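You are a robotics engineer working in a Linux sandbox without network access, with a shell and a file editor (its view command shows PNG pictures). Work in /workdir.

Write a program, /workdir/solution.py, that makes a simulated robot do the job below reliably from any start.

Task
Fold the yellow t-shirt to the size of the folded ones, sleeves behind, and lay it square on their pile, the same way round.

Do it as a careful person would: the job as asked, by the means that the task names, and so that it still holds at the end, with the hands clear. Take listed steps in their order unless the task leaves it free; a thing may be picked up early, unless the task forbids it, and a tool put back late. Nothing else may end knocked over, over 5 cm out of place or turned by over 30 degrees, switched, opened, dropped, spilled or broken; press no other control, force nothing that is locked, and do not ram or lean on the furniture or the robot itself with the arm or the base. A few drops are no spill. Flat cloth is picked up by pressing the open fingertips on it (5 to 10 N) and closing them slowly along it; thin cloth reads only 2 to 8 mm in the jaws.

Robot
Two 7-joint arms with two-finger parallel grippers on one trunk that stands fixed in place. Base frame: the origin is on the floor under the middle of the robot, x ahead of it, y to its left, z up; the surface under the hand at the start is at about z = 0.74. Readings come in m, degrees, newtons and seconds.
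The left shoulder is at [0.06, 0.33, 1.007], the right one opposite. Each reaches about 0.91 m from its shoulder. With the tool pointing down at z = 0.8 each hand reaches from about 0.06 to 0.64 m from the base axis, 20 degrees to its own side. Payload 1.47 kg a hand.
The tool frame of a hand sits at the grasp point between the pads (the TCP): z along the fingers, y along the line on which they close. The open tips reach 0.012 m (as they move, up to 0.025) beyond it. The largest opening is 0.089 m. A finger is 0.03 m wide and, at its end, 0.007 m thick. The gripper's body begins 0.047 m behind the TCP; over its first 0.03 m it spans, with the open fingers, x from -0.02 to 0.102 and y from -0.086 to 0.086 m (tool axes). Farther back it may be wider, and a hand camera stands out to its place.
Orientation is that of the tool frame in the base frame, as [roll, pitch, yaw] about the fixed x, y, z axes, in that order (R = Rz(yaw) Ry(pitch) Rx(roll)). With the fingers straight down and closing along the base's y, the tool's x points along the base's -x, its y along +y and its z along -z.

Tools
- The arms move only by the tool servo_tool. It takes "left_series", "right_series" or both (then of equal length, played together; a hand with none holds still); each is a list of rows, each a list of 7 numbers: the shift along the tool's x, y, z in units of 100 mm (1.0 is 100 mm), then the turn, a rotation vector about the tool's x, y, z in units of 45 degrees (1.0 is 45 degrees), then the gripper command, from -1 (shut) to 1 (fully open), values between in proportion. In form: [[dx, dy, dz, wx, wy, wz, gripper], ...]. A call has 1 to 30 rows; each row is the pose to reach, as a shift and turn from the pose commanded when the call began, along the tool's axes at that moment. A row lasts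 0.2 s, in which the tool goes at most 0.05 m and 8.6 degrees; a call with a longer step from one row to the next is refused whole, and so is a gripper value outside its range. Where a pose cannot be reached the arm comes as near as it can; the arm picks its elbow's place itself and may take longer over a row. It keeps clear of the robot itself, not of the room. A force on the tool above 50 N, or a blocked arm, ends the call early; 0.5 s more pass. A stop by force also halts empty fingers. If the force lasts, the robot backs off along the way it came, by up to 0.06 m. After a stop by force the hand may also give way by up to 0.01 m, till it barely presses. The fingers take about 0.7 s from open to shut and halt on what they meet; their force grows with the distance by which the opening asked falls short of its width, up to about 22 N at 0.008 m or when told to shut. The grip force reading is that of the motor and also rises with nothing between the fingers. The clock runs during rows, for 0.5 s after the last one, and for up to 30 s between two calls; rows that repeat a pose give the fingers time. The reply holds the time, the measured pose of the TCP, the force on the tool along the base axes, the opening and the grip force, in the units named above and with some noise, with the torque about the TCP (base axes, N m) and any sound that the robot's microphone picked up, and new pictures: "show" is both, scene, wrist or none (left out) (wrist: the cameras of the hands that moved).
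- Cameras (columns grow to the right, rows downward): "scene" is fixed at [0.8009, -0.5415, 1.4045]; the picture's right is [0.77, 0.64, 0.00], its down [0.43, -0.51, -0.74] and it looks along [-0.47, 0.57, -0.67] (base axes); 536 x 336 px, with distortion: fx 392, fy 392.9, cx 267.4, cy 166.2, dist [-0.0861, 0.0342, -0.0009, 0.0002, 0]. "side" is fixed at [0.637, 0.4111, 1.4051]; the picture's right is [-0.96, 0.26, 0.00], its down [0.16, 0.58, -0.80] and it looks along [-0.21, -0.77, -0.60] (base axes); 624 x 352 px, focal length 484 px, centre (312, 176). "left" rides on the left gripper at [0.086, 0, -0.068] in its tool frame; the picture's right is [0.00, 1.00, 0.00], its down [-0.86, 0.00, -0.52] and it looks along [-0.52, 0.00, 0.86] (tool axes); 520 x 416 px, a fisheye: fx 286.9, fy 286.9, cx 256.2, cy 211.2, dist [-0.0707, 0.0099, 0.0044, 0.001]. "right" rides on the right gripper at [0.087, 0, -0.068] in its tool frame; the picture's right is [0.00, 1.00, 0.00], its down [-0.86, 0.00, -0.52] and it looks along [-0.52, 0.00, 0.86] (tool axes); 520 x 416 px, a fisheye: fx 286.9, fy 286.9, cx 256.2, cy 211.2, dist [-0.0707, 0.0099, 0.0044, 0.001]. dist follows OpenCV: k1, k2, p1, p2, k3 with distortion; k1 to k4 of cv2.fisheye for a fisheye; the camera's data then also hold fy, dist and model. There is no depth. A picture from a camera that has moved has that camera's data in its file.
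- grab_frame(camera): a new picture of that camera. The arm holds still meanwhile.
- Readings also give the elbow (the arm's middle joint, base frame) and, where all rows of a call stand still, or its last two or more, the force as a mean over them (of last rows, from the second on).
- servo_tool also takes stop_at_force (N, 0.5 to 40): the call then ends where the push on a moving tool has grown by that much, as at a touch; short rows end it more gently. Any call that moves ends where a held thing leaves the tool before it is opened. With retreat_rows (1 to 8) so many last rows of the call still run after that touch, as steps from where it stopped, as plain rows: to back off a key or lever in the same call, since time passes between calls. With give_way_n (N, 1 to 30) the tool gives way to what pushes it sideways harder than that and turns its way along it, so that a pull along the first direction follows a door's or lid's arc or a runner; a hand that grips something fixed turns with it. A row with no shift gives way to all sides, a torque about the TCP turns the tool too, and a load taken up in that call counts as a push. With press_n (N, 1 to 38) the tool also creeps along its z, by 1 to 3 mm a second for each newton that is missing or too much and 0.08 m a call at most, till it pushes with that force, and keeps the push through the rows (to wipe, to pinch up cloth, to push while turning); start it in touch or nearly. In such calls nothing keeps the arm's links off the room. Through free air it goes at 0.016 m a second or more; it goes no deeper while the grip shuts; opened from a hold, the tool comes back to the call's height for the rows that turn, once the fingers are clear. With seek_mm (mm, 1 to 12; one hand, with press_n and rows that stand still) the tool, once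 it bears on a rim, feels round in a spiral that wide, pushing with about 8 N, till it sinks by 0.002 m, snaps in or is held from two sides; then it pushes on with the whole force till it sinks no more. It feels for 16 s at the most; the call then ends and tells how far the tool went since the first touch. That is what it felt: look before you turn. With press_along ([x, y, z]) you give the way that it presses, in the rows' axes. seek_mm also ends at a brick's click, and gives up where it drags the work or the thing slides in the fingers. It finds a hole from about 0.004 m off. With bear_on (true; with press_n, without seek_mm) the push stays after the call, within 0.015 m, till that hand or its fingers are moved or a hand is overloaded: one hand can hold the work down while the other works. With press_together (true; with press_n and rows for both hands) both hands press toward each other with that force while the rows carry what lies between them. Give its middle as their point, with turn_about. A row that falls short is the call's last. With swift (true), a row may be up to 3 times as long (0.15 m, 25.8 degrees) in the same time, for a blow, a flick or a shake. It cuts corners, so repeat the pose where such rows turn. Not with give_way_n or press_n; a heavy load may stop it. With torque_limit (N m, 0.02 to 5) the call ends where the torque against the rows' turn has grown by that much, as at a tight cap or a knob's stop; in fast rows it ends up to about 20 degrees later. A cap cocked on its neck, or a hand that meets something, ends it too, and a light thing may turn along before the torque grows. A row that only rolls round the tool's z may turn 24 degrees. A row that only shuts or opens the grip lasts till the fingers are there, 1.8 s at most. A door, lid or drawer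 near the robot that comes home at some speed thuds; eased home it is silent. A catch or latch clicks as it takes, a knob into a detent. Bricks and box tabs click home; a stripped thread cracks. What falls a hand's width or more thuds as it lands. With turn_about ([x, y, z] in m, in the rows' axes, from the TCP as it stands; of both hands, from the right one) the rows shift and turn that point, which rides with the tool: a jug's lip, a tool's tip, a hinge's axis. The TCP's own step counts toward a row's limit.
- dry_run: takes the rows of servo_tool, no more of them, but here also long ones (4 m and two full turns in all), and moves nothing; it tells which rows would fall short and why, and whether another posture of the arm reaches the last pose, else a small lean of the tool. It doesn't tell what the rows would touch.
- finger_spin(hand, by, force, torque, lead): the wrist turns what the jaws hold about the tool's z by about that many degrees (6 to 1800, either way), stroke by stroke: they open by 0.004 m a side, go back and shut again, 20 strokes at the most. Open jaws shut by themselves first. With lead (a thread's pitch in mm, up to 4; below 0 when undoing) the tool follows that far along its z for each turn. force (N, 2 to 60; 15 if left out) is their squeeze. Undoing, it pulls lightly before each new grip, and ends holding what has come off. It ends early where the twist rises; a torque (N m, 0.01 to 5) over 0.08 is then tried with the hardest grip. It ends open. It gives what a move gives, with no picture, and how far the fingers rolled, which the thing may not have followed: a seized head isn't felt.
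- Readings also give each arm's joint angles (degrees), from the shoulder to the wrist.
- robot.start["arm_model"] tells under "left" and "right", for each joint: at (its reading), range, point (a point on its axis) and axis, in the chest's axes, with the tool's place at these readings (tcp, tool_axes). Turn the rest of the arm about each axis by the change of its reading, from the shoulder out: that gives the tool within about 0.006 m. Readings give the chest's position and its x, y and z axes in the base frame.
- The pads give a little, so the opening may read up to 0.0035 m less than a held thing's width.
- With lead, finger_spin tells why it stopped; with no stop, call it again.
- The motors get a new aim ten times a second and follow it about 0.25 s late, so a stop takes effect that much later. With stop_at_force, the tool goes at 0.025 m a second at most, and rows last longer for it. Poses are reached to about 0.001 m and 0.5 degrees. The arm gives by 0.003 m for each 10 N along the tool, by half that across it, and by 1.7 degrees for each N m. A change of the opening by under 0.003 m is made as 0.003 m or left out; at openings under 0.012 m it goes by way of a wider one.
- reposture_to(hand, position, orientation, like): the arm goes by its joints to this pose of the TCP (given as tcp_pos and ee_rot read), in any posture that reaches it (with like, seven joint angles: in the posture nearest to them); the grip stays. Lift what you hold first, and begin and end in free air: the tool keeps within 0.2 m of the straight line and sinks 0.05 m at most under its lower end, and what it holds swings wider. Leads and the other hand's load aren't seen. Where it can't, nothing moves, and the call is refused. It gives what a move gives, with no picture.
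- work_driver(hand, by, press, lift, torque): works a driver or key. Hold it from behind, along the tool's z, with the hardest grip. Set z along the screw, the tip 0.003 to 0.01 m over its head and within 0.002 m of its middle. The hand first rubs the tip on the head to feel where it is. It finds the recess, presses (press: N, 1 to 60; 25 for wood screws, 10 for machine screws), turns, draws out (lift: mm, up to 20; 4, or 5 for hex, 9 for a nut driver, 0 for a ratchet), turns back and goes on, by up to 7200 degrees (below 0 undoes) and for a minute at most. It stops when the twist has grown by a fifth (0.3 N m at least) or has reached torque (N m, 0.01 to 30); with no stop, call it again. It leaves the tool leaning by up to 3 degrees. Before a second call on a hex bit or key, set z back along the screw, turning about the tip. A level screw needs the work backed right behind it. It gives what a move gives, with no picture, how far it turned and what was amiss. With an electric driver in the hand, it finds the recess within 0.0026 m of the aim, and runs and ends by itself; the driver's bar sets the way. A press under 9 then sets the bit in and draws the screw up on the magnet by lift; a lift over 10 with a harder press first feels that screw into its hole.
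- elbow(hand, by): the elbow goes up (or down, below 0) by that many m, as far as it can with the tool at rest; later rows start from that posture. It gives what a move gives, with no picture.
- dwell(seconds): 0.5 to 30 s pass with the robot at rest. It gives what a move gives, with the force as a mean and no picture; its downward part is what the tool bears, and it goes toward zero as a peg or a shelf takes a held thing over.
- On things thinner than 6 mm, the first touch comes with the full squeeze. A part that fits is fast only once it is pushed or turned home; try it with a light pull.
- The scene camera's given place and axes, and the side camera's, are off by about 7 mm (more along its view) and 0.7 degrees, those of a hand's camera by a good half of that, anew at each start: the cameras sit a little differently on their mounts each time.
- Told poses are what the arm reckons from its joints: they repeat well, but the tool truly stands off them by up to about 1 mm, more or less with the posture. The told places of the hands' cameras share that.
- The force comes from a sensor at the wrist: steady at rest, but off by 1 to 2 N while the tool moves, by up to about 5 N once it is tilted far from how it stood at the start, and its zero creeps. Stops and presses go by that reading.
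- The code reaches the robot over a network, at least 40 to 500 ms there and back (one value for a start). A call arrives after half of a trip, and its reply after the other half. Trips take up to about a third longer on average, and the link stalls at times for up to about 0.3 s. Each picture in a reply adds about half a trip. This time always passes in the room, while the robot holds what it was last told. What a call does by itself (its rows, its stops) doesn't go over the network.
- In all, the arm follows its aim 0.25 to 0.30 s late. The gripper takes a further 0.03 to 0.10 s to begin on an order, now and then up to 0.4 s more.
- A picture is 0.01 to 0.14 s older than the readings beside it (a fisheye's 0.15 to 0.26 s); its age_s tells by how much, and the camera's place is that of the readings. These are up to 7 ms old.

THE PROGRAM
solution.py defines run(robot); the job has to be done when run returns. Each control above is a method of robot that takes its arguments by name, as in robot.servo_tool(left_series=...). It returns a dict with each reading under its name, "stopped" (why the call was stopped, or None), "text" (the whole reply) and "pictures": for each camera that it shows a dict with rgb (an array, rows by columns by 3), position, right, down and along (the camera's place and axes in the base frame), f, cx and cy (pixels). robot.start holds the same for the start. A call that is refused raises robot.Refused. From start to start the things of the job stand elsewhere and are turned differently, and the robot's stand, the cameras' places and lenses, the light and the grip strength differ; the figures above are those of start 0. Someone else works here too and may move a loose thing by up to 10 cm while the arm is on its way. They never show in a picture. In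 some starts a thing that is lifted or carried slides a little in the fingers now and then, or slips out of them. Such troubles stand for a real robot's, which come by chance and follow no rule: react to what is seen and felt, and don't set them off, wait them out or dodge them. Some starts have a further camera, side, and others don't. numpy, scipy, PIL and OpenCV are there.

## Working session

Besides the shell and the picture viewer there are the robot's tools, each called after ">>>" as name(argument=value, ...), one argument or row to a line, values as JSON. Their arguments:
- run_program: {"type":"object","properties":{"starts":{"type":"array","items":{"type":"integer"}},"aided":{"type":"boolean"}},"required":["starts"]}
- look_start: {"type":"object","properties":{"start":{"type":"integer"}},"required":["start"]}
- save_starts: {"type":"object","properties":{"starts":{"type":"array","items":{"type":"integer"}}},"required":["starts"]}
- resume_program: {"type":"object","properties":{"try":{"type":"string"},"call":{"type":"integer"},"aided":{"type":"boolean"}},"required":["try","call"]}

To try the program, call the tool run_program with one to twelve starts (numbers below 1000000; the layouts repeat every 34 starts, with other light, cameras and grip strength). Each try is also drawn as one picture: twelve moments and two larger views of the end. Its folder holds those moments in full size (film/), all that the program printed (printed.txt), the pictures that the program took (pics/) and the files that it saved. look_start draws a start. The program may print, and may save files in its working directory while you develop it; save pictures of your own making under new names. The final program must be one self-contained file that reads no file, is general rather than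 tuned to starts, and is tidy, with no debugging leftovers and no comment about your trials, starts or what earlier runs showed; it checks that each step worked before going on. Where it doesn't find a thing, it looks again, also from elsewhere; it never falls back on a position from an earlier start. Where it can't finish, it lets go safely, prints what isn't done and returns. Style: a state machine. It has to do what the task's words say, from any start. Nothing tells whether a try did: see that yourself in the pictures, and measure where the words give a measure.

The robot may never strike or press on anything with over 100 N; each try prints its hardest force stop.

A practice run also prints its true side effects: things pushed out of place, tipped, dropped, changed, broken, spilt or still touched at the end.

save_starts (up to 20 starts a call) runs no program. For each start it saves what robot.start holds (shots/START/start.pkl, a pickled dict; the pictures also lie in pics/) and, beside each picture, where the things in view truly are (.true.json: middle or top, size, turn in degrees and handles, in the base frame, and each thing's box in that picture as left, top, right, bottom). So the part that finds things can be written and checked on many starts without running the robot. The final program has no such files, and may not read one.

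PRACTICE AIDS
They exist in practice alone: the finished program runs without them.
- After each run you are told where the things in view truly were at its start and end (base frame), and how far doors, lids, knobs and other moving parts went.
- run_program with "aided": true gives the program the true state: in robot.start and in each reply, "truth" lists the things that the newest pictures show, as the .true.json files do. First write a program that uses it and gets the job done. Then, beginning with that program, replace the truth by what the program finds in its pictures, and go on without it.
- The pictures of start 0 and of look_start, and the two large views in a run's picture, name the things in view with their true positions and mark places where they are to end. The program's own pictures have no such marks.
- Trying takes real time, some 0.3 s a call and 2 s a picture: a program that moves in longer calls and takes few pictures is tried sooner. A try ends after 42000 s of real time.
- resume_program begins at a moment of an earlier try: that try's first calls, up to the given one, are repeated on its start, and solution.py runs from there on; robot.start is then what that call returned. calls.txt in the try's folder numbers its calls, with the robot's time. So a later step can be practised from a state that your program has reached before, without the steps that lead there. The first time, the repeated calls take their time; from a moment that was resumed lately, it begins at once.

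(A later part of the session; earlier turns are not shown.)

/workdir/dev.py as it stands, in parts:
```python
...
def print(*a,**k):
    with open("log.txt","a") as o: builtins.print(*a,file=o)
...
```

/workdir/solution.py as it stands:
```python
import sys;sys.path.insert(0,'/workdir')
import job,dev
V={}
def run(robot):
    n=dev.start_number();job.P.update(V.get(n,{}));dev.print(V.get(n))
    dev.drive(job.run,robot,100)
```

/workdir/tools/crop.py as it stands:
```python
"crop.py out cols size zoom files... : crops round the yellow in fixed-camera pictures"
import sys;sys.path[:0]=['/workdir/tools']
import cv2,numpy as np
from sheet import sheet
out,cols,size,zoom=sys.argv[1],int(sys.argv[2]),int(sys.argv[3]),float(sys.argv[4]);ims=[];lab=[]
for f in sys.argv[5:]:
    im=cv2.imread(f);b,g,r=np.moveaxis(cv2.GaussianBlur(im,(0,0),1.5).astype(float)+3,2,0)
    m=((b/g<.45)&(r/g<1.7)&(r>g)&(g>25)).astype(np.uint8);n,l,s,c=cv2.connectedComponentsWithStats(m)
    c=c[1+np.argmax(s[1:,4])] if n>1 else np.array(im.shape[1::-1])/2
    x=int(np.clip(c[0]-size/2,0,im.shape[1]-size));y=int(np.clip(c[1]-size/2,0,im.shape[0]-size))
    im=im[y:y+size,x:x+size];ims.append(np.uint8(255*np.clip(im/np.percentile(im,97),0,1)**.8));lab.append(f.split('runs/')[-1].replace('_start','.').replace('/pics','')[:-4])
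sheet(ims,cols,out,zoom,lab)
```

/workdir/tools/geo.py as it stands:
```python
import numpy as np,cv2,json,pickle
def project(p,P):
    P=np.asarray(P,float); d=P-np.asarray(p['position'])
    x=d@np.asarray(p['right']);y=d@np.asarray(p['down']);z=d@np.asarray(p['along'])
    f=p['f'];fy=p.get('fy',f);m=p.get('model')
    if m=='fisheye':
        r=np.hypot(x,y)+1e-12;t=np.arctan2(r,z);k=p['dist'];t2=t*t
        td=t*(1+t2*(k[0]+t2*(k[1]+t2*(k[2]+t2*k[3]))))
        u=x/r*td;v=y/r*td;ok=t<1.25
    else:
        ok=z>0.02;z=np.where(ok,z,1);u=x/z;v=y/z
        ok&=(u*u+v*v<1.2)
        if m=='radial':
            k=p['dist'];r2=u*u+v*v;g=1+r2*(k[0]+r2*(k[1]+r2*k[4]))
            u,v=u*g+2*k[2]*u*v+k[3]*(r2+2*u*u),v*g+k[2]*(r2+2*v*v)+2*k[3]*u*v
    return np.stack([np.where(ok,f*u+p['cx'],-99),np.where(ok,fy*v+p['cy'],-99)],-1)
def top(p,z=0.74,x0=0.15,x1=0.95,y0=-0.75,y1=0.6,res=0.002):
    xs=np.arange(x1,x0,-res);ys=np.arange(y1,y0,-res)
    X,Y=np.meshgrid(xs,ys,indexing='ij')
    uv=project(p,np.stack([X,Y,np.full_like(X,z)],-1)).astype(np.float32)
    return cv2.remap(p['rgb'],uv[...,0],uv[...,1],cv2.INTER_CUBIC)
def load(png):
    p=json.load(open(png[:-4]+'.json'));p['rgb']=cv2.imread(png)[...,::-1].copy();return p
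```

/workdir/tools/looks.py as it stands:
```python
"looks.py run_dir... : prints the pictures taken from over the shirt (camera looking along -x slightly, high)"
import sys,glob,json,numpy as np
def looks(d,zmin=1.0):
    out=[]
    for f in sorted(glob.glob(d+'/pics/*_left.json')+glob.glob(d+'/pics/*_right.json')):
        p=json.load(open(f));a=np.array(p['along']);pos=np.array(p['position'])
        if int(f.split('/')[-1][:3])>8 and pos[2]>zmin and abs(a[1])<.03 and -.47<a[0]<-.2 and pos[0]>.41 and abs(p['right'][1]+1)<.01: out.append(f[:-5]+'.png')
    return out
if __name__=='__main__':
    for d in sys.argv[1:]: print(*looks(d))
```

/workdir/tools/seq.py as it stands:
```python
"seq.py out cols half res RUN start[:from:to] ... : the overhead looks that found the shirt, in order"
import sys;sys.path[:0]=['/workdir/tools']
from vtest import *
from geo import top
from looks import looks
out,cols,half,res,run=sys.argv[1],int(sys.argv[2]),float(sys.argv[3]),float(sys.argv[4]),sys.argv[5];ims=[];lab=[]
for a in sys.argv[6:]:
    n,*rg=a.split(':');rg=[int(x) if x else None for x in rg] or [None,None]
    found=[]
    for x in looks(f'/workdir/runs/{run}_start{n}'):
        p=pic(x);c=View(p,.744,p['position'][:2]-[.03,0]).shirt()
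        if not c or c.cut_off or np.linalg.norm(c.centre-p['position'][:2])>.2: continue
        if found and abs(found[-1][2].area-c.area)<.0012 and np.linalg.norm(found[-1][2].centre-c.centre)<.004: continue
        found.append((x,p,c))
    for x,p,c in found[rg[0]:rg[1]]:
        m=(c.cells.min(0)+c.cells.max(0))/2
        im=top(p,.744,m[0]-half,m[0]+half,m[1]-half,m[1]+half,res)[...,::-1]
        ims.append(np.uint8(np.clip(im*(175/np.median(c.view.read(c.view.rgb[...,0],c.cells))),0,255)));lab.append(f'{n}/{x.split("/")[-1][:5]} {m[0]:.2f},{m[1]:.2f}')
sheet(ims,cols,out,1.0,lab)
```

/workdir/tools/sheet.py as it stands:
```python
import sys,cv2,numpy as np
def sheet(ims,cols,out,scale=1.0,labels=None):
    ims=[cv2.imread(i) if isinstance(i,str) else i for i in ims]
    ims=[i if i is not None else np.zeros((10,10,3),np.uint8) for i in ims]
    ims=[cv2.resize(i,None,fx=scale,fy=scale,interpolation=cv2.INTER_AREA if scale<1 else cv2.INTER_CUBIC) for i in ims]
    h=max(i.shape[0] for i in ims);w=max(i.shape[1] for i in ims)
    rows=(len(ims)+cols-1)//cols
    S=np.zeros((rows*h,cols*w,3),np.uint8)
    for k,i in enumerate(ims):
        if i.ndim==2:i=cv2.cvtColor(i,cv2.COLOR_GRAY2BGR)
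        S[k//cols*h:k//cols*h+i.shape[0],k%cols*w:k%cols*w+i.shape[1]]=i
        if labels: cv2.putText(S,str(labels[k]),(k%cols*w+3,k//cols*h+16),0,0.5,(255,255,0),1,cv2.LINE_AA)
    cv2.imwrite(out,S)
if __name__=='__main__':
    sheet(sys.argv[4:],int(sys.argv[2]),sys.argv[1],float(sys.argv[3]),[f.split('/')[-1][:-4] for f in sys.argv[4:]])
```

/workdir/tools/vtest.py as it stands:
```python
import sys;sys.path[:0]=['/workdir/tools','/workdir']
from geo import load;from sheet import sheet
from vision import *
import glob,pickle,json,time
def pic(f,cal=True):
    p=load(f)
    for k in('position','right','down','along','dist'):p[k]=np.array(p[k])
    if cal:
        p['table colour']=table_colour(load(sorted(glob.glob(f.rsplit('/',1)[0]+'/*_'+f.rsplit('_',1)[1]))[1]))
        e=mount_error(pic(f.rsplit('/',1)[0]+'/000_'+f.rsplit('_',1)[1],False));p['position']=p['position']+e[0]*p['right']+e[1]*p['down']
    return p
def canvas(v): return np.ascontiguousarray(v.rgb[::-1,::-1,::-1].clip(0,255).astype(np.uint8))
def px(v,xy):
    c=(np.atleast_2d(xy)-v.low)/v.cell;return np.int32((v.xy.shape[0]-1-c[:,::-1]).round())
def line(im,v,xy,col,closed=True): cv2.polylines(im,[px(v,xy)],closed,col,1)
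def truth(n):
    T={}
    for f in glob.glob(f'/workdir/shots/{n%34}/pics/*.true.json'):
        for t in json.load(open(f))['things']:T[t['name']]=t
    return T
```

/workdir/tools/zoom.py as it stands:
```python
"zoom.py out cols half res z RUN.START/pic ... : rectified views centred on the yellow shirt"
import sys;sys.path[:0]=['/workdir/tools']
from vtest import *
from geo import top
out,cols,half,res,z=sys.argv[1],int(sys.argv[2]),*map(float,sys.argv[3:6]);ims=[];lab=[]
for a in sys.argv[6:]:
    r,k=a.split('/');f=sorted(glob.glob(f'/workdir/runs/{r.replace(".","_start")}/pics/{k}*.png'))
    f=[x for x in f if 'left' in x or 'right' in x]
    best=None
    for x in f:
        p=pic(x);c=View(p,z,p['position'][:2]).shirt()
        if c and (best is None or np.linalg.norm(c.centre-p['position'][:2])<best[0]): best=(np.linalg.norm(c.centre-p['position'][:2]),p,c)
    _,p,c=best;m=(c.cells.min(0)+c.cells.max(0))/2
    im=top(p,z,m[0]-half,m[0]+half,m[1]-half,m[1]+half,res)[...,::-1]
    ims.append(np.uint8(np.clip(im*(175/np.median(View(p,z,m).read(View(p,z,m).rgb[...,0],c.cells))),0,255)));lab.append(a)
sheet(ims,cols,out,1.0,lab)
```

View /workdir/v/a.png

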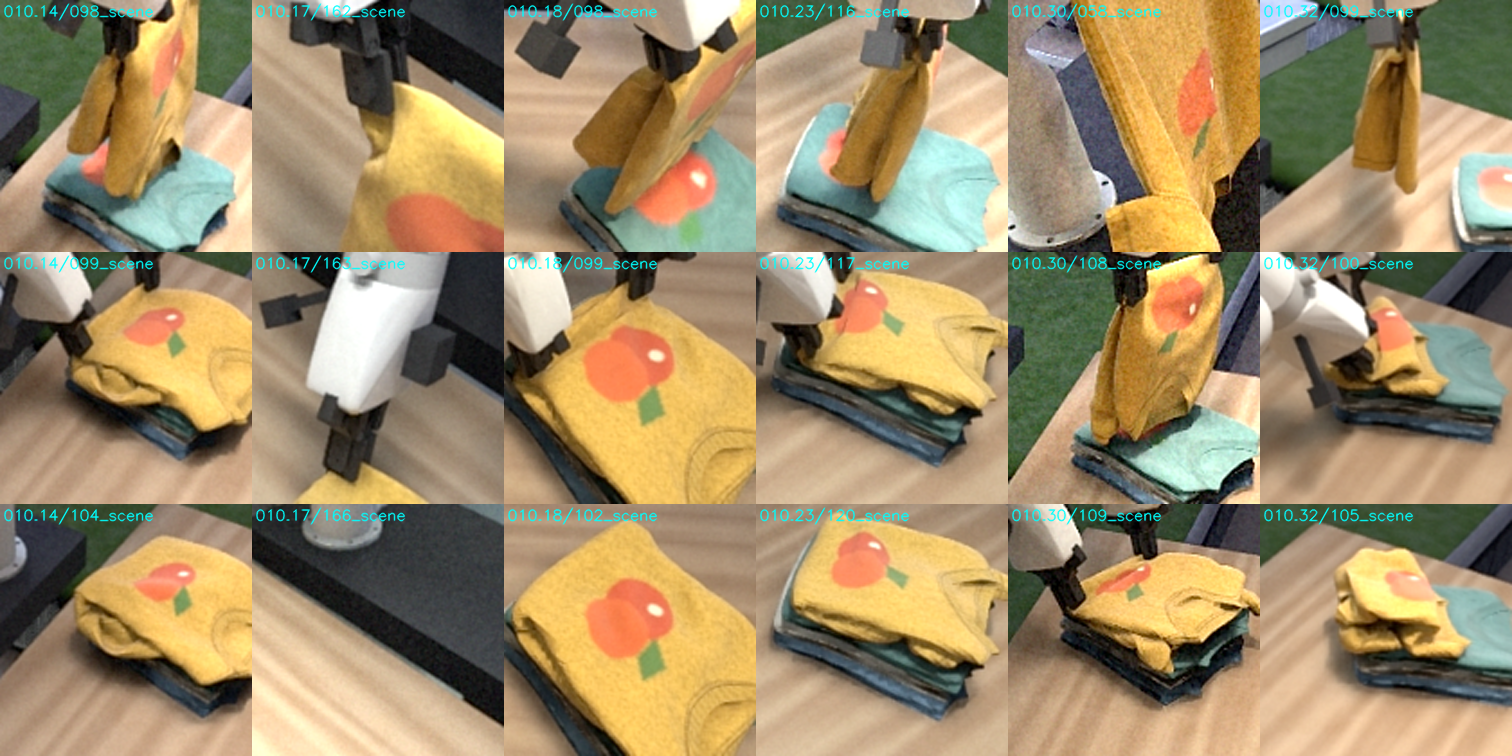

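```bash
cd /workdir && python tools/seq.py v/a.png 5 0.27 0.0019 010 0:2:10 1:2:8 17:3:7; grep -E "^(pinch|lay|taut|assess|TROUB)" runs/010_start0/log.txt | cut -c1-150; grep -E "^(pinch|lay|taut|assess|TROUB)" runs/010_start1/log.txt | cut -c1-150 | head -30;  grep -B3 -A3 "TROUBLE" runs/010_start33/log.txt runs/010_start17/log.txt | cut -d- -f2- | cut -c1-330
```

```text
assess fit 0.3 [ 0.701 -0.112] -164 print False hem None area 0.0344
lay [ 0.413 -0.09 ] 0.0 0.42 {'left': 90, 'right': -270}
pinch {'left': ([0.609, -0.066], 29, 119, 0, 0), 'right': ([0.718, -0.259], -140, -230, 0, 0)}
taut 0.274
assess fit 0.65 [ 0.699 -0.127] 160 print True hem None area 0.0967
lay [ 0.413 -0.12 ] 0.0 0.42 {'left': 270, 'right': -270}
pinch {'left': ([0.726, 0.011], -60, 210, -10, 0), 'right': ([0.381, -0.201], 149, -301, 0, 0)}
taut 0.472
assess fit 0.39 [0.569 0.084] -105 print False hem None area 0.0846
lay [ 0.413 -0.12 ] 0.0 0.42 {'left': 90, 'right': -270}
pinch {'left': ([0.407, 0.088], 32, 122, 0, 0), 'right': ([0.543, -0.306], -153, -243, 0, 0)}
taut 0.471
assess fit 0.37 [ 0.484 -0.351] 101 print False hem None area 0.061
lay [ 0.413 -0.13 ] 0.0 0.42 {'left': 270, 'right': -270}
pinch {'left': ([0.397, 0.094], 10, 280, 0, 0), 'right': ([0.563, -0.306], -108, -198, 0, 0)}
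taut 0.497
assess fit 0.28 [ 0.576 -0.287] 118 print False hem None area 0.0488
lay [ 0.413 -0.12 ] 0.0 0.42 {'left': 270, 'right': -270}
pinch {'left': ([0.415, 0.097], -20, 250, 0, 0), 'right': ([0.494, -0.31], -117, -207, 0, 0)}
taut 0.465
assess fit 0.43 [ 0.483 -0.005] -138 print False hem None area 0.0428
lay [ 0.413 -0.11 ] 0.0 0.42 {'left': 270, 'right': -90}
pinch {'left': ([0.392, 0.083], 10, 280, 0, 0), 'right': ([0.362, -0.284], 84, -186, 0, 0)}
taut 0.426
assess fit 0.41 [ 0.526 -0.291] 128 print False hem (array([0.48 , 0.003]), -139) area 0.0536
lay [ 0.762 -0.054] 195.0 0.435 {'left': 105, 'right': -255}
pinch {'left': ([0.375, 0.087], -139, 131, 0, 4), 'right': ([0.552, -0.117], -139, -229, 0, 4)}
taut 0.304
assess fit 0.83 [ 0.787 -0.058] -167 print True hem (array([ 0.787, -0.058]), -167) area 0.129
lay [ 0.568 -0.015] -90.0 0.25 {'left': 180, 'right': -230}
pinch {'left': ([0.731, 0.08], -167, 283, 18, 4), 'right': ([0.79, -0.188], 143, -127, -20, 4)}
taut 0.303
assess fit 0.45 [ 0.391 -0.096] -8 print False hem (array([0.56 , 0.013]), -89) area 0.0884
lay [ 0.762 -0.054] 195.0 0.435 {'left': 105, 'right': -255}
pinch {'left': ([0.418, -0.017], -89, 181, 0, 4), 'right': ([0.714, -0.018], -89, -179, -8, 4)}
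assess fit 0.31 [ 0.547 -0.149] -171 print False hem None area 0.0346
lay [ 0.29 -0.1 ] 0.0 0.42 {'left': 90, 'right': -270}
pinch {'left': ([0.46, -0.093], 22, 112, 0, 0), 'right': ([0.549, -0.297], -142, -232, 0, 0)}
taut 0.267
assess fit 0.54 [ 0.252 -0.057] -4 print True hem (array([ 0.567, -0.12 ]), -193) area 0.0862
lay [ 0.48  -0.015] -90.0 0.3 {'left': 180, 'right': -180}
pinch {'left': ([0.577, -0.006], 167, 257, 0, 4), 'right': ([0.517, -0.229], 167, -103, 0, 4)}
taut 0.256
assess fit 0.44 [ 0.402 -0.322] 76 print False hem None area 0.0857
lay [ 0.29 -0.15] 0.0 0.42 {'left': 270, 'right': -270}
pinch {'left': ([0.583, 0.032], 1, 271, 0, 0), 'right': ([0.321, -0.278], 146, -304, 0, 0)}
taut 0.5
assess fit 0.55 [ 0.434 -0.035] -107 print False hem None area 0.1023
lay [ 0.29 -0.17] 0.0 0.42 {'left': 270, 'right': -270}
pinch {'left': ([0.558, -0.089], -54, 216, 0, 0), 'right': ([0.271, -0.412], 160, -290, 0, 4)}
taut 0.474
assess fit 0.71 [ 0.421 -0.348] 91 print False hem (array([ 0.576, -0.189]), -183) area 0.1044
lay [ 0.697 -0.14 ] 180.0 0.435 {'left': 270, 'right': -270}
pinch {'left': ([0.558, -0.043], 177, 267, 0, 4), 'right': ([0.546, -0.332], 177, -273, 0, 4)}
taut 0.321
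assess fit 0.92 [ 0.716 -0.145] -180 print True hem (array([ 0.716, -0.145]), -180) area 0.1398
lay [ 0.48  -0.015] -90.0 0.3 {'left': 180, 'right': -180}
pinch {'left': ([0.697, 0.004], -180, 270, 16, 2), 'right': ([0.689, -0.296], -180, -90, 0, 4)}
taut 0.321
assess fit 0.56 [ 0.463 -0.329] 85 print False hem (array([0.483, 0.011]), -91) area 0.1089
lay [ 0.697 -0.14 ] 180.0 0.435 {'left': 140, 'right': -295}
pinch {'left': ([0.346, -0.009], -41, 229, 0, 4), 'right': ([0.629, -0.014], -116, -206, 0, 4)}
taut 0.318
assess fit 0.97 [ 0.719 -0.132] -180 print False hem (array([ 0.719, -0.132]), -180) area 0.1444
pinch {'left': ([0.408, 0.058], -90, 180, 0, 3)}
#55 [134.9|2717] l(0.633,0.084,0.770) w2.9 F(-0.8,1.9,8.5) j(52,-39,1)
#56 [140.3|2877] l(0.630,0.090,0.776) w2.3 F(0.0,-0.2,1.2) j(26,-6,-151)
#57 [144.2|3008] l(0.630,0.093,0.778) w2.3 F(0.4,0.3,0.8) j(-35,97,-175) left hand out of reach, approached as far as the arm can: row 11 (row 11: joint 7 at its end (1 is at the shoulder); short by 0.001 m and 10.0 degrees)
runs/010_start33/log.txt:TROUBLE fold_side: a hand did not arrive
#58 [146.2|3064] l(0.630,0.094,0.970) w40.3 F(0.1,0.1,0.0) j(-29,110,-175)
STATE fold_side
#59 [149.5|3089] l(0.424,0.327,1.062) w88.9 F(0.2,0.3,-0.1) j(-86,128,-28) r(0.402,-0.230,1.146) w88.9 F(0.3,-0.1,0.0) j(19,-1,35)
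-
#85 [217.5|4348] l(0.378,0.126,0.770) w6.5 F(-0.5,3.2,13.1) j(11,21,28)
#86 [222.8|4498] l(0.375,0.139,0.781) w6.0 F(-0.2,-0.6,0.3) j(16,14,160)
#87 [227.4|4637] l(0.376,0.145,0.781) w6.0 F(-0.1,0.0,0.6) j(116,-92,175) left hand out of reach, approached as far as the arm can: row 8 (row 8: joint 7 at its end (1 is at the shoulder); short by 0.001 m and 8.0 degrees)
runs/010_start33/log.txt:TROUBLE fold_side: a hand did not arrive
#88 [228.9|4669] l(0.376,0.146,0.809) w40.0 F(0.1,0.7,0.2) j(114,-100,175) left hand out of reach, approached as far as the arm can: row 2 (row 2: joint 7 at its end (1 is at the shoulder); short by 0.013 m and 1.0 degrees)
STATE fold_side
#89 [231.4|4695] l(0.410,0.053,1.065) w88.9 F(0.0,0.4,0.1) j(115,-124,48)
-
#31 [76.2|1997] l(0.336,0.151,0.766) w2.9 F(-0.6,3.0,12.0) j(-52,93,-9) r(0.591,0.188,0.771) w5.9 F(0.1,1.6,5.7) j(53,-10,44)
#32 [81.3|2136] l(0.260,0.123,1.204) w2.9 F(0.4,0.1,-0.2) j(-5,28,-66) r(0.262,-0.123,1.204) w5.3 F(-0.2,0.0,-0.7) j(59,-8,141)
#33 [83.4|2182] l(0.261,0.150,1.204) w2.9 F(0.2,0.3,-0.3) j(-5,24,-70) r(0.262,-0.148,1.204) w0.0 F(-0.3,-0.1,-0.4) j(59,-9,139) stopped in row 4 (right hand): the force on the tool changed by as much as was asked; the commanded pose now lies on the row's line, as far along as the tool got
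runs/010_start17/log.txt:TROUBLE lay_by_hem: the shirt slipped from the fingers
#34 [86.0|2234] r(0.270,-0.500,1.129) w88.4 F(-0.1,0.0,-0.6) j(67,-33,67)
#35 [92.4|2387] l(0.440,0.168,0.785) w2.9 F(0.2,-0.2,-0.1) j(-30,51,-52)
#36 [94.8|2427] l(0.439,0.167,0.964) w40.0 F(0.3,0.0,0.0) j(-35,54,-81)
```

View /workdir/v/a.png

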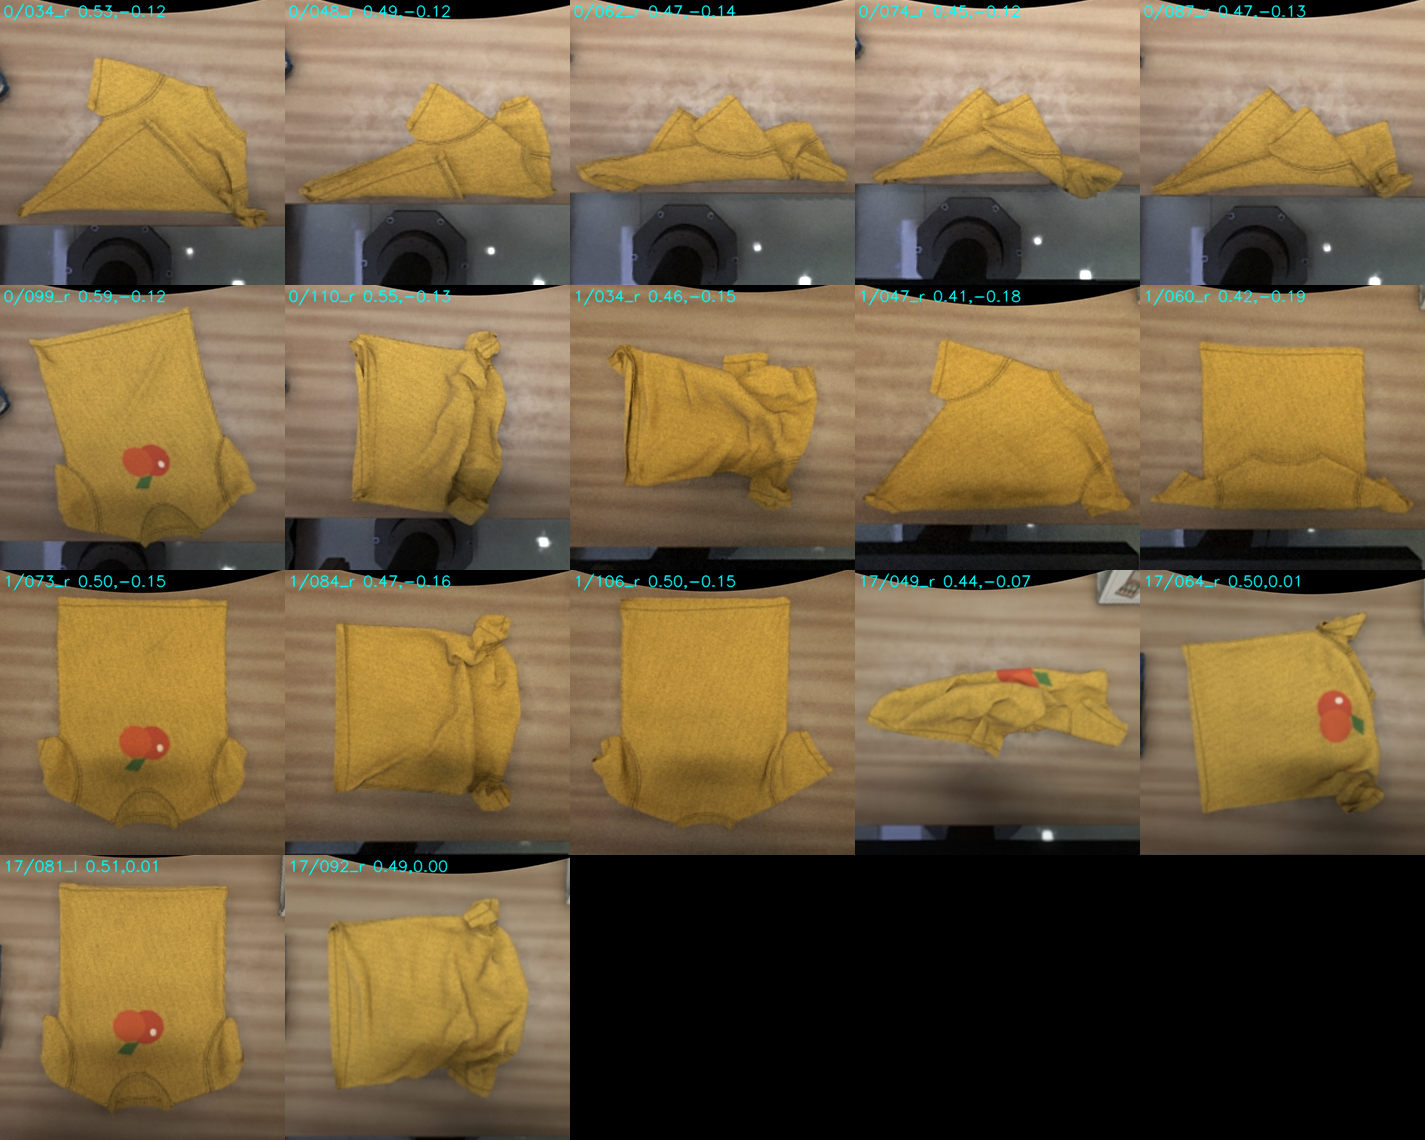

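```bash
cd /workdir
python tools/zoom.py v/a.png 3 0.21 0.0009 0.746 010.1/021 010.17/021 010.18/021 010.23/022 010.26/023 010.27/021; for n in 1 17 18 23 26 27 14 32; do python - <<E
import json
T=[json.loads(l) for l in open('/workdir/runs/010_start$n/truth.jsonl')]
t=[t for t in T if t['call']>=16][0];print($n,t['call'],t['own_corners'],{k:v for k,v in t.items() if 'top' in k})
E
done
```

```text
1 16 [[0.533, -0.242, 0.743], [0.601, -0.028, 0.747], [0.436, 0.078, 0.741], [0.287, -0.199, 0.759]] {'top_z': 0.782}
17 16 [[0.553, -0.148, 0.742], [0.617, 0.096, 0.749], [0.431, 0.18, 0.741], [0.29, -0.121, 0.755]] {'top_z': 0.785}
18 16 [[0.54, -0.154, 0.752], [0.61, 0.057, 0.75], [0.45, 0.136, 0.754], [0.289, -0.119, 0.76]] {'top_z': 0.784}
23 17 [[0.57, -0.158, 0.742], [0.623, 0.03, 0.745], [0.448, 0.148, 0.741], [0.32, -0.136, 0.758]] {'top_z': 0.789}
26 17 [[0.64, -0.284, 0.742], [0.679, -0.086, 0.749], [0.546, -0.009, 0.745], [0.399, -0.28, 0.753]] {'top_z': 0.78}
27 16 [[0.67, -0.285, 0.743], [0.737, -0.064, 0.752], [0.59, -0.006, 0.741], [0.422, -0.268, 0.762]] {'top_z': 0.783}
14 17 [[0.555, -0.168, 0.742], [0.651, 0.111, 0.747], [0.443, 0.156, 0.741], [0.304, -0.129, 0.753]] {'top_z': 0.771}
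32 16 [[0.546, -0.19, 0.742], [0.656, 0.083, 0.742], [0.474, 0.124, 0.753], [0.32, -0.127, 0.761]] {'top_z': 0.783}
```

View /workdir/v/a.png

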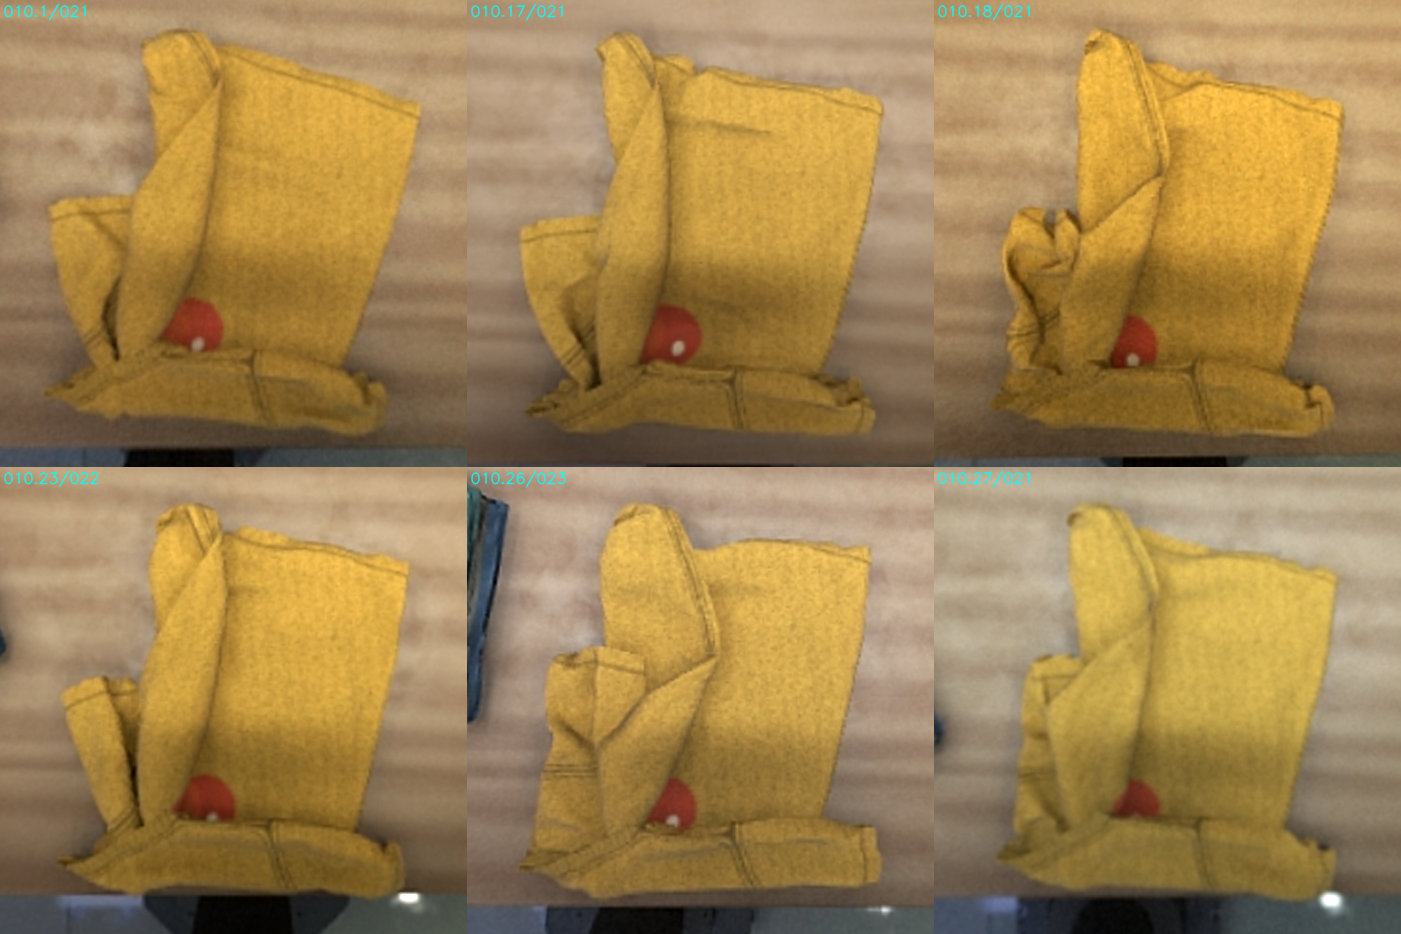

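```bash
cd /workdir && for n in 14 17 18 23 30; do tail -1 runs/010_start$n/truth.jsonl | cut -c1-600; done; python - <<'E'
import json,glob
f=sorted(glob.glob('/workdir/shots/*/pics/*scene.true.json'))[0]
for t in json.load(open(f)):
    if 'teal' in str(t): print(t)
E
cat tools/vtest.py; cat tools/mock.py | head -120
```

```text
{"call": 81, "clock": 212.2, "cams": ["scene", "left"], "name": "yellow t-shirt", "centre": [0.379, 0.319, 0.82], "corners": [[0.309, 0.425, 0.82], [0.281, 0.229, 0.81], [0.476, 0.21, 0.809], [0.501, 0.388, 0.814]], "top_z": 0.847, "own_corners": [[0.443, 0.378, 0.815], [0.409, 0.251, 0.804], [0.398, 0.281, 0.809], [0.422, 0.367, 0.815]], "lies_open": 0.31, "neck": [0.518, 0.295, 0.804]}
{"call": 136, "clock": 314.5, "cams": ["scene", "left"], "name": "yellow t-shirt", "centre": [0.514, 0.374, 0.819], "corners": [[0.599, 0.486, 0.804], [0.415, 0.463, 0.816], [0.425, 0.267, 0.821], [0.639, 0.307, 0.803]], "top_z": 0.847, "own_corners": [[0.564, 0.48, 0.808], [0.582, 0.305, 0.816], [0.57, 0.379, 0.831], [0.542, 0.371, 0.819]], "lies_open": 0.31, "neck": [0.636, 0.395, 0.798]}
{"call": 78, "clock": 201.4, "cams": ["scene", "left"], "name": "yellow t-shirt", "centre": [0.508, 0.403, 0.818], "corners": [[0.541, 0.532, 0.803], [0.387, 0.426, 0.827], [0.487, 0.286, 0.822], [0.655, 0.399, 0.803]], "top_z": 0.839, "own_corners": [[0.518, 0.504, 0.804], [0.589, 0.383, 0.804], [0.509, 0.447, 0.812], [0.512, 0.419, 0.815]], "lies_open": 0.28, "neck": [0.608, 0.471, 0.804]}
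{"call": 96, "clock": 214.3, "cams": ["scene", "left"], "name": "yellow t-shirt", "centre": [0.548, 0.324, 0.817], "corners": [[0.617, 0.451, 0.805], [0.433, 0.357, 0.813], [0.507, 0.206, 0.819], [0.675, 0.301, 0.821]], "top_z": 0.843, "own_corners": [[0.633, 0.433, 0.807], [0.656, 0.314, 0.808], [0.59, 0.291, 0.827], [0.543, 0.366, 0.811]], "lies_open": 0.26, "neck": [0.639, 0.374, 0.808]}
{"call": 88, "clock": 201.4, "cams": ["right", "left"], "name": "yellow t-shirt", "centre": [0.513, 0.114, 0.817], "corners": [[0.465, 0.231, 0.816], [0.396, 0.063, 0.813], [0.55, -0.029, 0.804], [0.658, 0.161, 0.793]], "top_z": 0.845, "own_corners": [[0.658, 0.152, 0.8], [0.555, -0.01, 0.812], [0.538, 0.126, 0.807], [0.552, 0.135, 0.814]], "lies_open": 0.29, "neck": [0.603, 0.057, 0.816]}
import sys;sys.path[:0]=['/workdir/tools','/workdir']
from geo import load;from sheet import sheet
from vision import *
import glob,pickle,json,time
def pic(f,cal=True):
    p=load(f)
    for k in('position','right','down','along','dist'):p[k]=np.array(p[k])
    if cal:
        p['table colour']=table_colour(load(sorted(glob.glob(f.rsplit('/',1)[0]+'/*_'+f.rsplit('_',1)[1]))[1]))
        e=mount_error(pic(f.rsplit('/',1)[0]+'/000_'+f.rsplit('_',1)[1],False));p['position']=p['position']+e[0]*p['right']+e[1]*p['down']
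    return p
def canvas(v): return np.ascontiguousarray(v.rgb[::-1,::-1,::-1].clip(0,255).astype(np.uint8))
def px(v,xy):
    c=(np.atleast_2d(xy)-v.low)/v.cell;return np.int32((v.xy.shape[0]-1-c[:,::-1]).round())
def line(im,v,xy,col,closed=True): cv2.polylines(im,[px(v,xy)],closed,col,1)
def truth(n):
    T={}
    for f in glob.glob(f'/workdir/shots/{n%34}/pics/*.true.json'):
        for t in json.load(open(f))['things']:T[t['name']]=t
    return T
"kinematic mock with a scripted, drawn cloth: checks row limits, reach, wrist range and the code paths"
import sys,os,pickle,json,numpy as np,runpy,cv2
sys.path.insert(0,'/workdir')
from scipy.spatial.transform import Rotation as Rot
import core,vision
from vision import Frame,SHIRT,along_outline,project,HANDS
SH=pickle.load(open('/workdir/tools/shapes.pkl','rb'))
EDGE={n:e for e,l in {.37:(0,6,9,19,24,27),.32:(2,4,12,13,26,28,32,33),.27:(5,7,10,16,23,25,29,30),.22:(1,3,8,11,14,15,17,18,20,21,22,31)}.items() for n in l}
rect=lambda a,b,c,d:np.array([[a,c],[b,c],[b,d],[a,d]])
circ=lambda c,r:np.array(c)+r*np.array([core.direction(a) for a in range(0,360,20)])
YEL,RED,TEAL,WOOD,DARK=(200,160,45),(205,70,50),(70,120,115),(165,135,108),(150,118,30)
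class Refused(Exception):pass
class Mock:
    Refused=Refused
    def __init__(s,n):
        s.start=pickle.load(open(f'/workdir/shots/{n%34}/start.pkl','rb'));T={}
        for c in s.start['pictures']:
            for t in json.load(open(f'/workdir/shots/{n%34}/pics/000_{c}.true.json'))['things']:T[t['name']]=t
        s.T=T;s.t=0;s.edge=EDGE[n%34];s.k=0
        for h in HANDS: s.start['pictures'][h]['rgb']=np.full((416,520,3),128,np.uint8)
        s.p={h:np.array(s.start[h+'_tcp_pos']) for h in HANDS};s.R={h:Rot.from_euler('xyz',s.start[h+'_ee_rot'],degrees=True).as_matrix() for h in HANDS}
        s.w={h:0.0888 for h in HANDS};s.yaw={h:0. for h in HANDS}
        sh=T['yellow t-shirt'];c=np.array(sh['centre'][:2]);s.fr=Frame(c,core.heading(np.array(sh['neck'][:2])-c));s.stage='heap';s.shape=SH['heap']
        t=T['folded teal t-shirt'];s.pile=Frame(t['centre'][:2],t['yaw']+90);s.stop=T.get('caddy stopper',{'centre':[0,-.7]})['centre'][1]
        s.grab={}
    def tip(s,h): return s.p[h]+s.R[h][:,2]*core.tip_length(s.w[h])
    def released(s,hs):
        tips=[s.tip(h)[:2] for h in hs]
        if len(hs)==2 and s.stage in('heap','s1','flat','turned') :
            mid=(tips[0]+tips[1])/2;f=Frame(mid,core.heading(tips[0]-tips[1])-90)
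            if f.u@(s.top-mid)<0: f=Frame(mid,f.angle+180)
            if s.stage=='heap': s.fr,s.stage,s.shape=f,'s1',SH['s1']
            elif f.u[0]>-.7: s.fr,s.stage,s.shape=Frame(f.place([-.015,0]),f.angle),'turned',np.array([[0,.156],[.2,.15],[.25,.18],[.31,.1],[.31,-.1],[.25,-.18],[.2,-.15],[0,-.156]])
            else: s.fr,s.stage,s.shape=Frame(f.place([-.015,0]),f.angle),'flat',along_outline(SHIRT,.005)
        elif len(hs)==2 and s.stage=='side': s.stage='packet';s.shape=rect(.21,.432,-.092,.092)
        elif s.stage in('flat','side'):
            u,v=s.fr.local(s.grab[hs[0]]);s.stage='side';m=(s.shape[:,1]*np.sign(v)>.092);s.shape[m,1]=np.sign(v)*.092
        else: s.stage='placed';s.fr=s.pile;s.shape=rect(-.11,.11,-.092,.092)
        s.grab={}
    def pic(s,c):
        if c not in HANDS: return s.start['pictures'][c]
        R=s.R[c];sn,cs=np.sin(np.radians(31.2)),np.cos(np.radians(31.2))
        p={**s.start['pictures'][c],'position':s.p[c]+R@core.CAMERA_AT,'right':R[:,1],'down':R@[-cs,0,-sn],'along':R@[-sn,0,cs]}
        im=np.full((416,520,3),60,np.uint8);e=s.edge
        def draw(xy,z,col):
            q=along_outline(xy,.004);u,v=project(p,np.c_[q,np.full(len(q),z)]);cv2.fillPoly(im,[np.int32(np.c_[u,v]*16)],col,cv2.LINE_AA,4)
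        for y in np.arange(-1,.5,.1): draw(rect(e,e+.7,y,y+.11),.74,WOOD)
        draw(rect(e+.42,e+.6,-1,s.stop+.205),.74,(200,200,210));draw(rect(e+.08,e+.3,-1,s.stop+.02),.74,(90,120,100))
        for z in(.745,.76,.78,.802): draw(s.pile.place(rect(-.108,.108,-.09,.09)),z,TEAL if z>.8 else (60,70,110))
        draw(s.pile.place(circ((-.05,0),.03)),.802,RED)
        z=.817 if s.stage=='placed' else .745
        draw(s.fr.place(s.shape),z,YEL)
        if s.stage=='s1': draw(s.fr.place(circ((.07,.02),.02)),z,RED);draw(s.fr.place(Frame(*SH['hem']).place(rect(.016,.019,-.12,.12))),z,DARK)
        if s.stage=='turned': draw(s.fr.place(rect(.016,.019,-.15,.15)),z,DARK)
        if s.stage=='placed': draw(s.fr.place(circ((-.05,0),.03)),z,RED)
        p['rgb']=im;s.k+=1
        if os.environ.get('MOCK_PICS'): cv2.imwrite(f'/tmp/mock/{s.k:03d}.png',im[...,::-1])
        return p
    def rd(s,h,p,R,yaw): return core.Pose.read({h+'_tcp_pos':p,h+'_ee_rot':Rot.from_matrix(R).as_euler('xyz',degrees=True)},h,yaw,0)
    def run(s,k,dry):
        ser={h:k[h+'_series'] for h in HANDS if k.get(h+'_series')}
        n=len(next(iter(ser.values())));assert all(len(v)==n for v in ser.values())
        if not 1<=n<=30: raise Refused('rows')
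        m=3 if k.get('swift') else 1
        P={h:[(s.p[h],s.R[h])]+[(s.p[h]+s.R[h]@np.array(r[:3])/10,s.R[h]@Rot.from_rotvec(np.array(r[3:6])*45,degrees=True).as_matrix()) for r in v] for h,v in ser.items()}
        for h,v in P.items():
            for a,b in zip(v,v[1:]):
                if not dry and(np.linalg.norm(a[0]-b[0])>0.05*m or np.degrees(Rot.from_matrix(a[1].T@b[1]).magnitude())>8.6*m): raise Refused('step')
        yaw=dict(s.yaw)
        for i in range(1,n+1):
            for h in P:
                q=s.rd(h,*P[h][i],yaw[h]);yaw[h]=q.yaw
                if not 0.14<core.stretch(h,q)<0.649: return f'{h} hand would fall short: row {i} stretch {core.stretch(h,q):.3f} {q.p}'
                if abs(q.yaw-core.middle_yaw(h,q.p))>185: return f'{h} hand would fall short: row {i} joint 7'
            if not dry:
                rel=[]
                for h in P:
                    w=max(0.006,(ser[h][i-1][6]+1)*0.0444);s.p[h],s.R[h]=P[h][i];s.yaw[h]=yaw[h]
                    if w>.0061 and h in s.grab and s.w[h]<.0061: rel.append(h)
                    if w<.0061<s.w[h]: s.grab[h]=s.tip(h)[:2]
                    s.w[h]=w
                if rel: s.released(rel)
                if s.grab and s.p['left'][2]>1.15: s.top=(s.p['left'][:2]+s.p['right'][:2])/2
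                s.t+=0.2
                if k.get('stop_at_force') and np.linalg.norm(s.tip('left')-s.tip('right'))>0.28: return 'stopped: the force on the tool changed'
    def force(s,h):
        R=s.R[h];low=s.tip(h)[2]-.013*abs(R[2,0])-(s.w[h]/2+.006)*abs(R[2,1]);floor=.7415
        return [0,0,float(np.clip((floor-low)*3000,0,60))]
    def reply(s,text='',stopped=None,cams=()):
        r={'text':text,'stopped':stopped,'clock':s.t,'pictures':{c:s.pic(c) for c in cams}}
        for h in HANDS: r.update({h+'_tcp_pos':list(s.p[h].round(4)),h+'_ee_rot':list(Rot.from_matrix(s.R[h]).as_euler('xyz',degrees=True).round(1)),h+'_grip_width':s.w[h],h+'_contact_force':s.force(h),h+'_grasp_force':0,h+'_joint angles':[0]*7})
        return r
    real=None
    def poses(s,k):
        W={}
        for h in HANDS:
            q=s.rd(h,s.p[h],s.R[h],s.yaw[h]);q.width=s.w[h];W[h]=[q]
            for r in k.get(h+'_series') or []:
                q=s.rd(h,s.p[h]+s.R[h]@np.array(r[:3])/10,s.R[h]@Rot.from_rotvec(np.array(r[3:6])*45,degrees=True).as_matrix(),q.yaw);q.width=(r[6]+1)*.0444;W[h].append(q)
        return W
    def ask(s,W):
        A=s.real;paths=A.fill(W,.4,100.)
        return A.robot.dry_run(**{h+'_series':A.rows(h,p[:30]) for h,p in paths.items()})['text']
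    def dry_run(s,**k):
        if s.real:
            try: t=s.ask({h:w[1:] for h,w in s.poses(k).items()})
            except s.real.robot.Refused as e: t='REFUSED fall short '+str(e)
            return {'text':t,'stopped':None}
        return {'text':s.run(k,True) or 'every row is in reach','stopped':None}
    def servo_tool(s,**k):
        if s.real and s.t>8 and not k.get('stop_at_force'):
            t=s.ask({h:[w[0]]+w[1::2]+w[-1:] for h,w in s.poses(k).items()})
            if 'fall short' in t: open('log.txt','a').write('MOVE '+t[:260]+'\n')
        t=s.run(k,False);s.t+=0.7
        return s.reply(t or '',t if t and t.startswith('stopped') else None,[h for h in HANDS if k.get(h+'_series')] if k.get('show') in('wrist','both') else [])
    def grab_frame(s,camera): return s.reply(cams=[camera])
    def reposture_to(s,hand,position,orientation,like=None):
        s.p[hand]=np.array(position);s.R[hand]=Rot.from_euler('xyz',orientation,degrees=True).as_matrix();s.t+=3
        s.yaw[hand]=s.rd(hand,s.p[hand],s.R[hand],core.middle_yaw(hand,position)).yaw;return s.reply()
    def dwell(s,seconds): s.t+=seconds;return s.reply()
```

```bash
cd /workdir && python tools/zoom.py v/a.png 3 0.25 0.0011 0.746 010.1/106 010.6/053 010.14/052 010.17/106 010.23/064 010.32/048; for n in 14 17 18 23 30 32 6; do python - <<E
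import json
T=[json.loads(l) for l in open('/workdir/runs/010_start$n/truth.jsonl')]
print($n,[(t['call'],round(t['top_z']-.74,3)) for i,t in enumerate(T) if t['top_z']<.85 and (i==0 or abs(T[i-1]['top_z']-t['top_z'])>.001)][-16:])
E
done
```

```text
14 [(3, 0.073), (17, 0.031), (23, 0.032), (28, 0.048), (38, 0.034), (42, 0.025), (46, 0.039), (53, 0.041), (61, 0.044), (64, 0.045), (66, 0.046), (69, 0.054), (74, 0.047), (77, 0.106), (79, 0.107)]
17 [(31, 0.045), (37, 0.057), (48, 0.057), (55, 0.056), (60, 0.031), (71, 0.04), (82, 0.025), (86, 0.024), (87, 0.023), (90, 0.031), (110, 0.038), (113, 0.039), (117, 0.038), (124, 0.042), (130, 0.038), (133, 0.107)]
18 [(3, 0.073), (10, 0.071), (11, 0.07), (16, 0.044), (20, 0.043), (25, 0.046), (35, 0.028), (39, 0.025), (43, 0.038), (50, 0.045), (60, 0.041), (62, 0.038), (65, 0.036), (72, 0.035), (75, 0.099)]
23 [(17, 0.049), (22, 0.048), (27, 0.026), (38, 0.058), (48, 0.03), (52, 0.026), (56, 0.043), (63, 0.037), (70, 0.049), (73, 0.048), (77, 0.047), (85, 0.041), (90, 0.038), (91, 0.037), (93, 0.101), (95, 0.103)]
30 [(3, 0.073), (12, 0.071), (17, 0.033), (27, 0.057), (37, 0.035), (47, 0.029), (52, 0.028), (56, 0.034), (71, 0.037), (78, 0.044), (83, 0.041), (84, 0.04), (86, 0.104), (88, 0.105)]
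32 [(3, 0.073), (10, 0.07), (11, 0.069), (16, 0.043), (21, 0.041), (26, 0.04), (36, 0.026), (40, 0.025), (44, 0.028), (51, 0.042), (60, 0.041), (68, 0.05), (76, 0.045), (77, 0.044)]
6 [(12, 0.07), (17, 0.037), (27, 0.051), (32, 0.052), (37, 0.026), (45, 0.024), (49, 0.039), (57, 0.038), (72, 0.05), (82, 0.044), (83, 0.05), (88, 0.05), (93, 0.051), (98, 0.061), (101, 0.054), (102, 0.053)]
```

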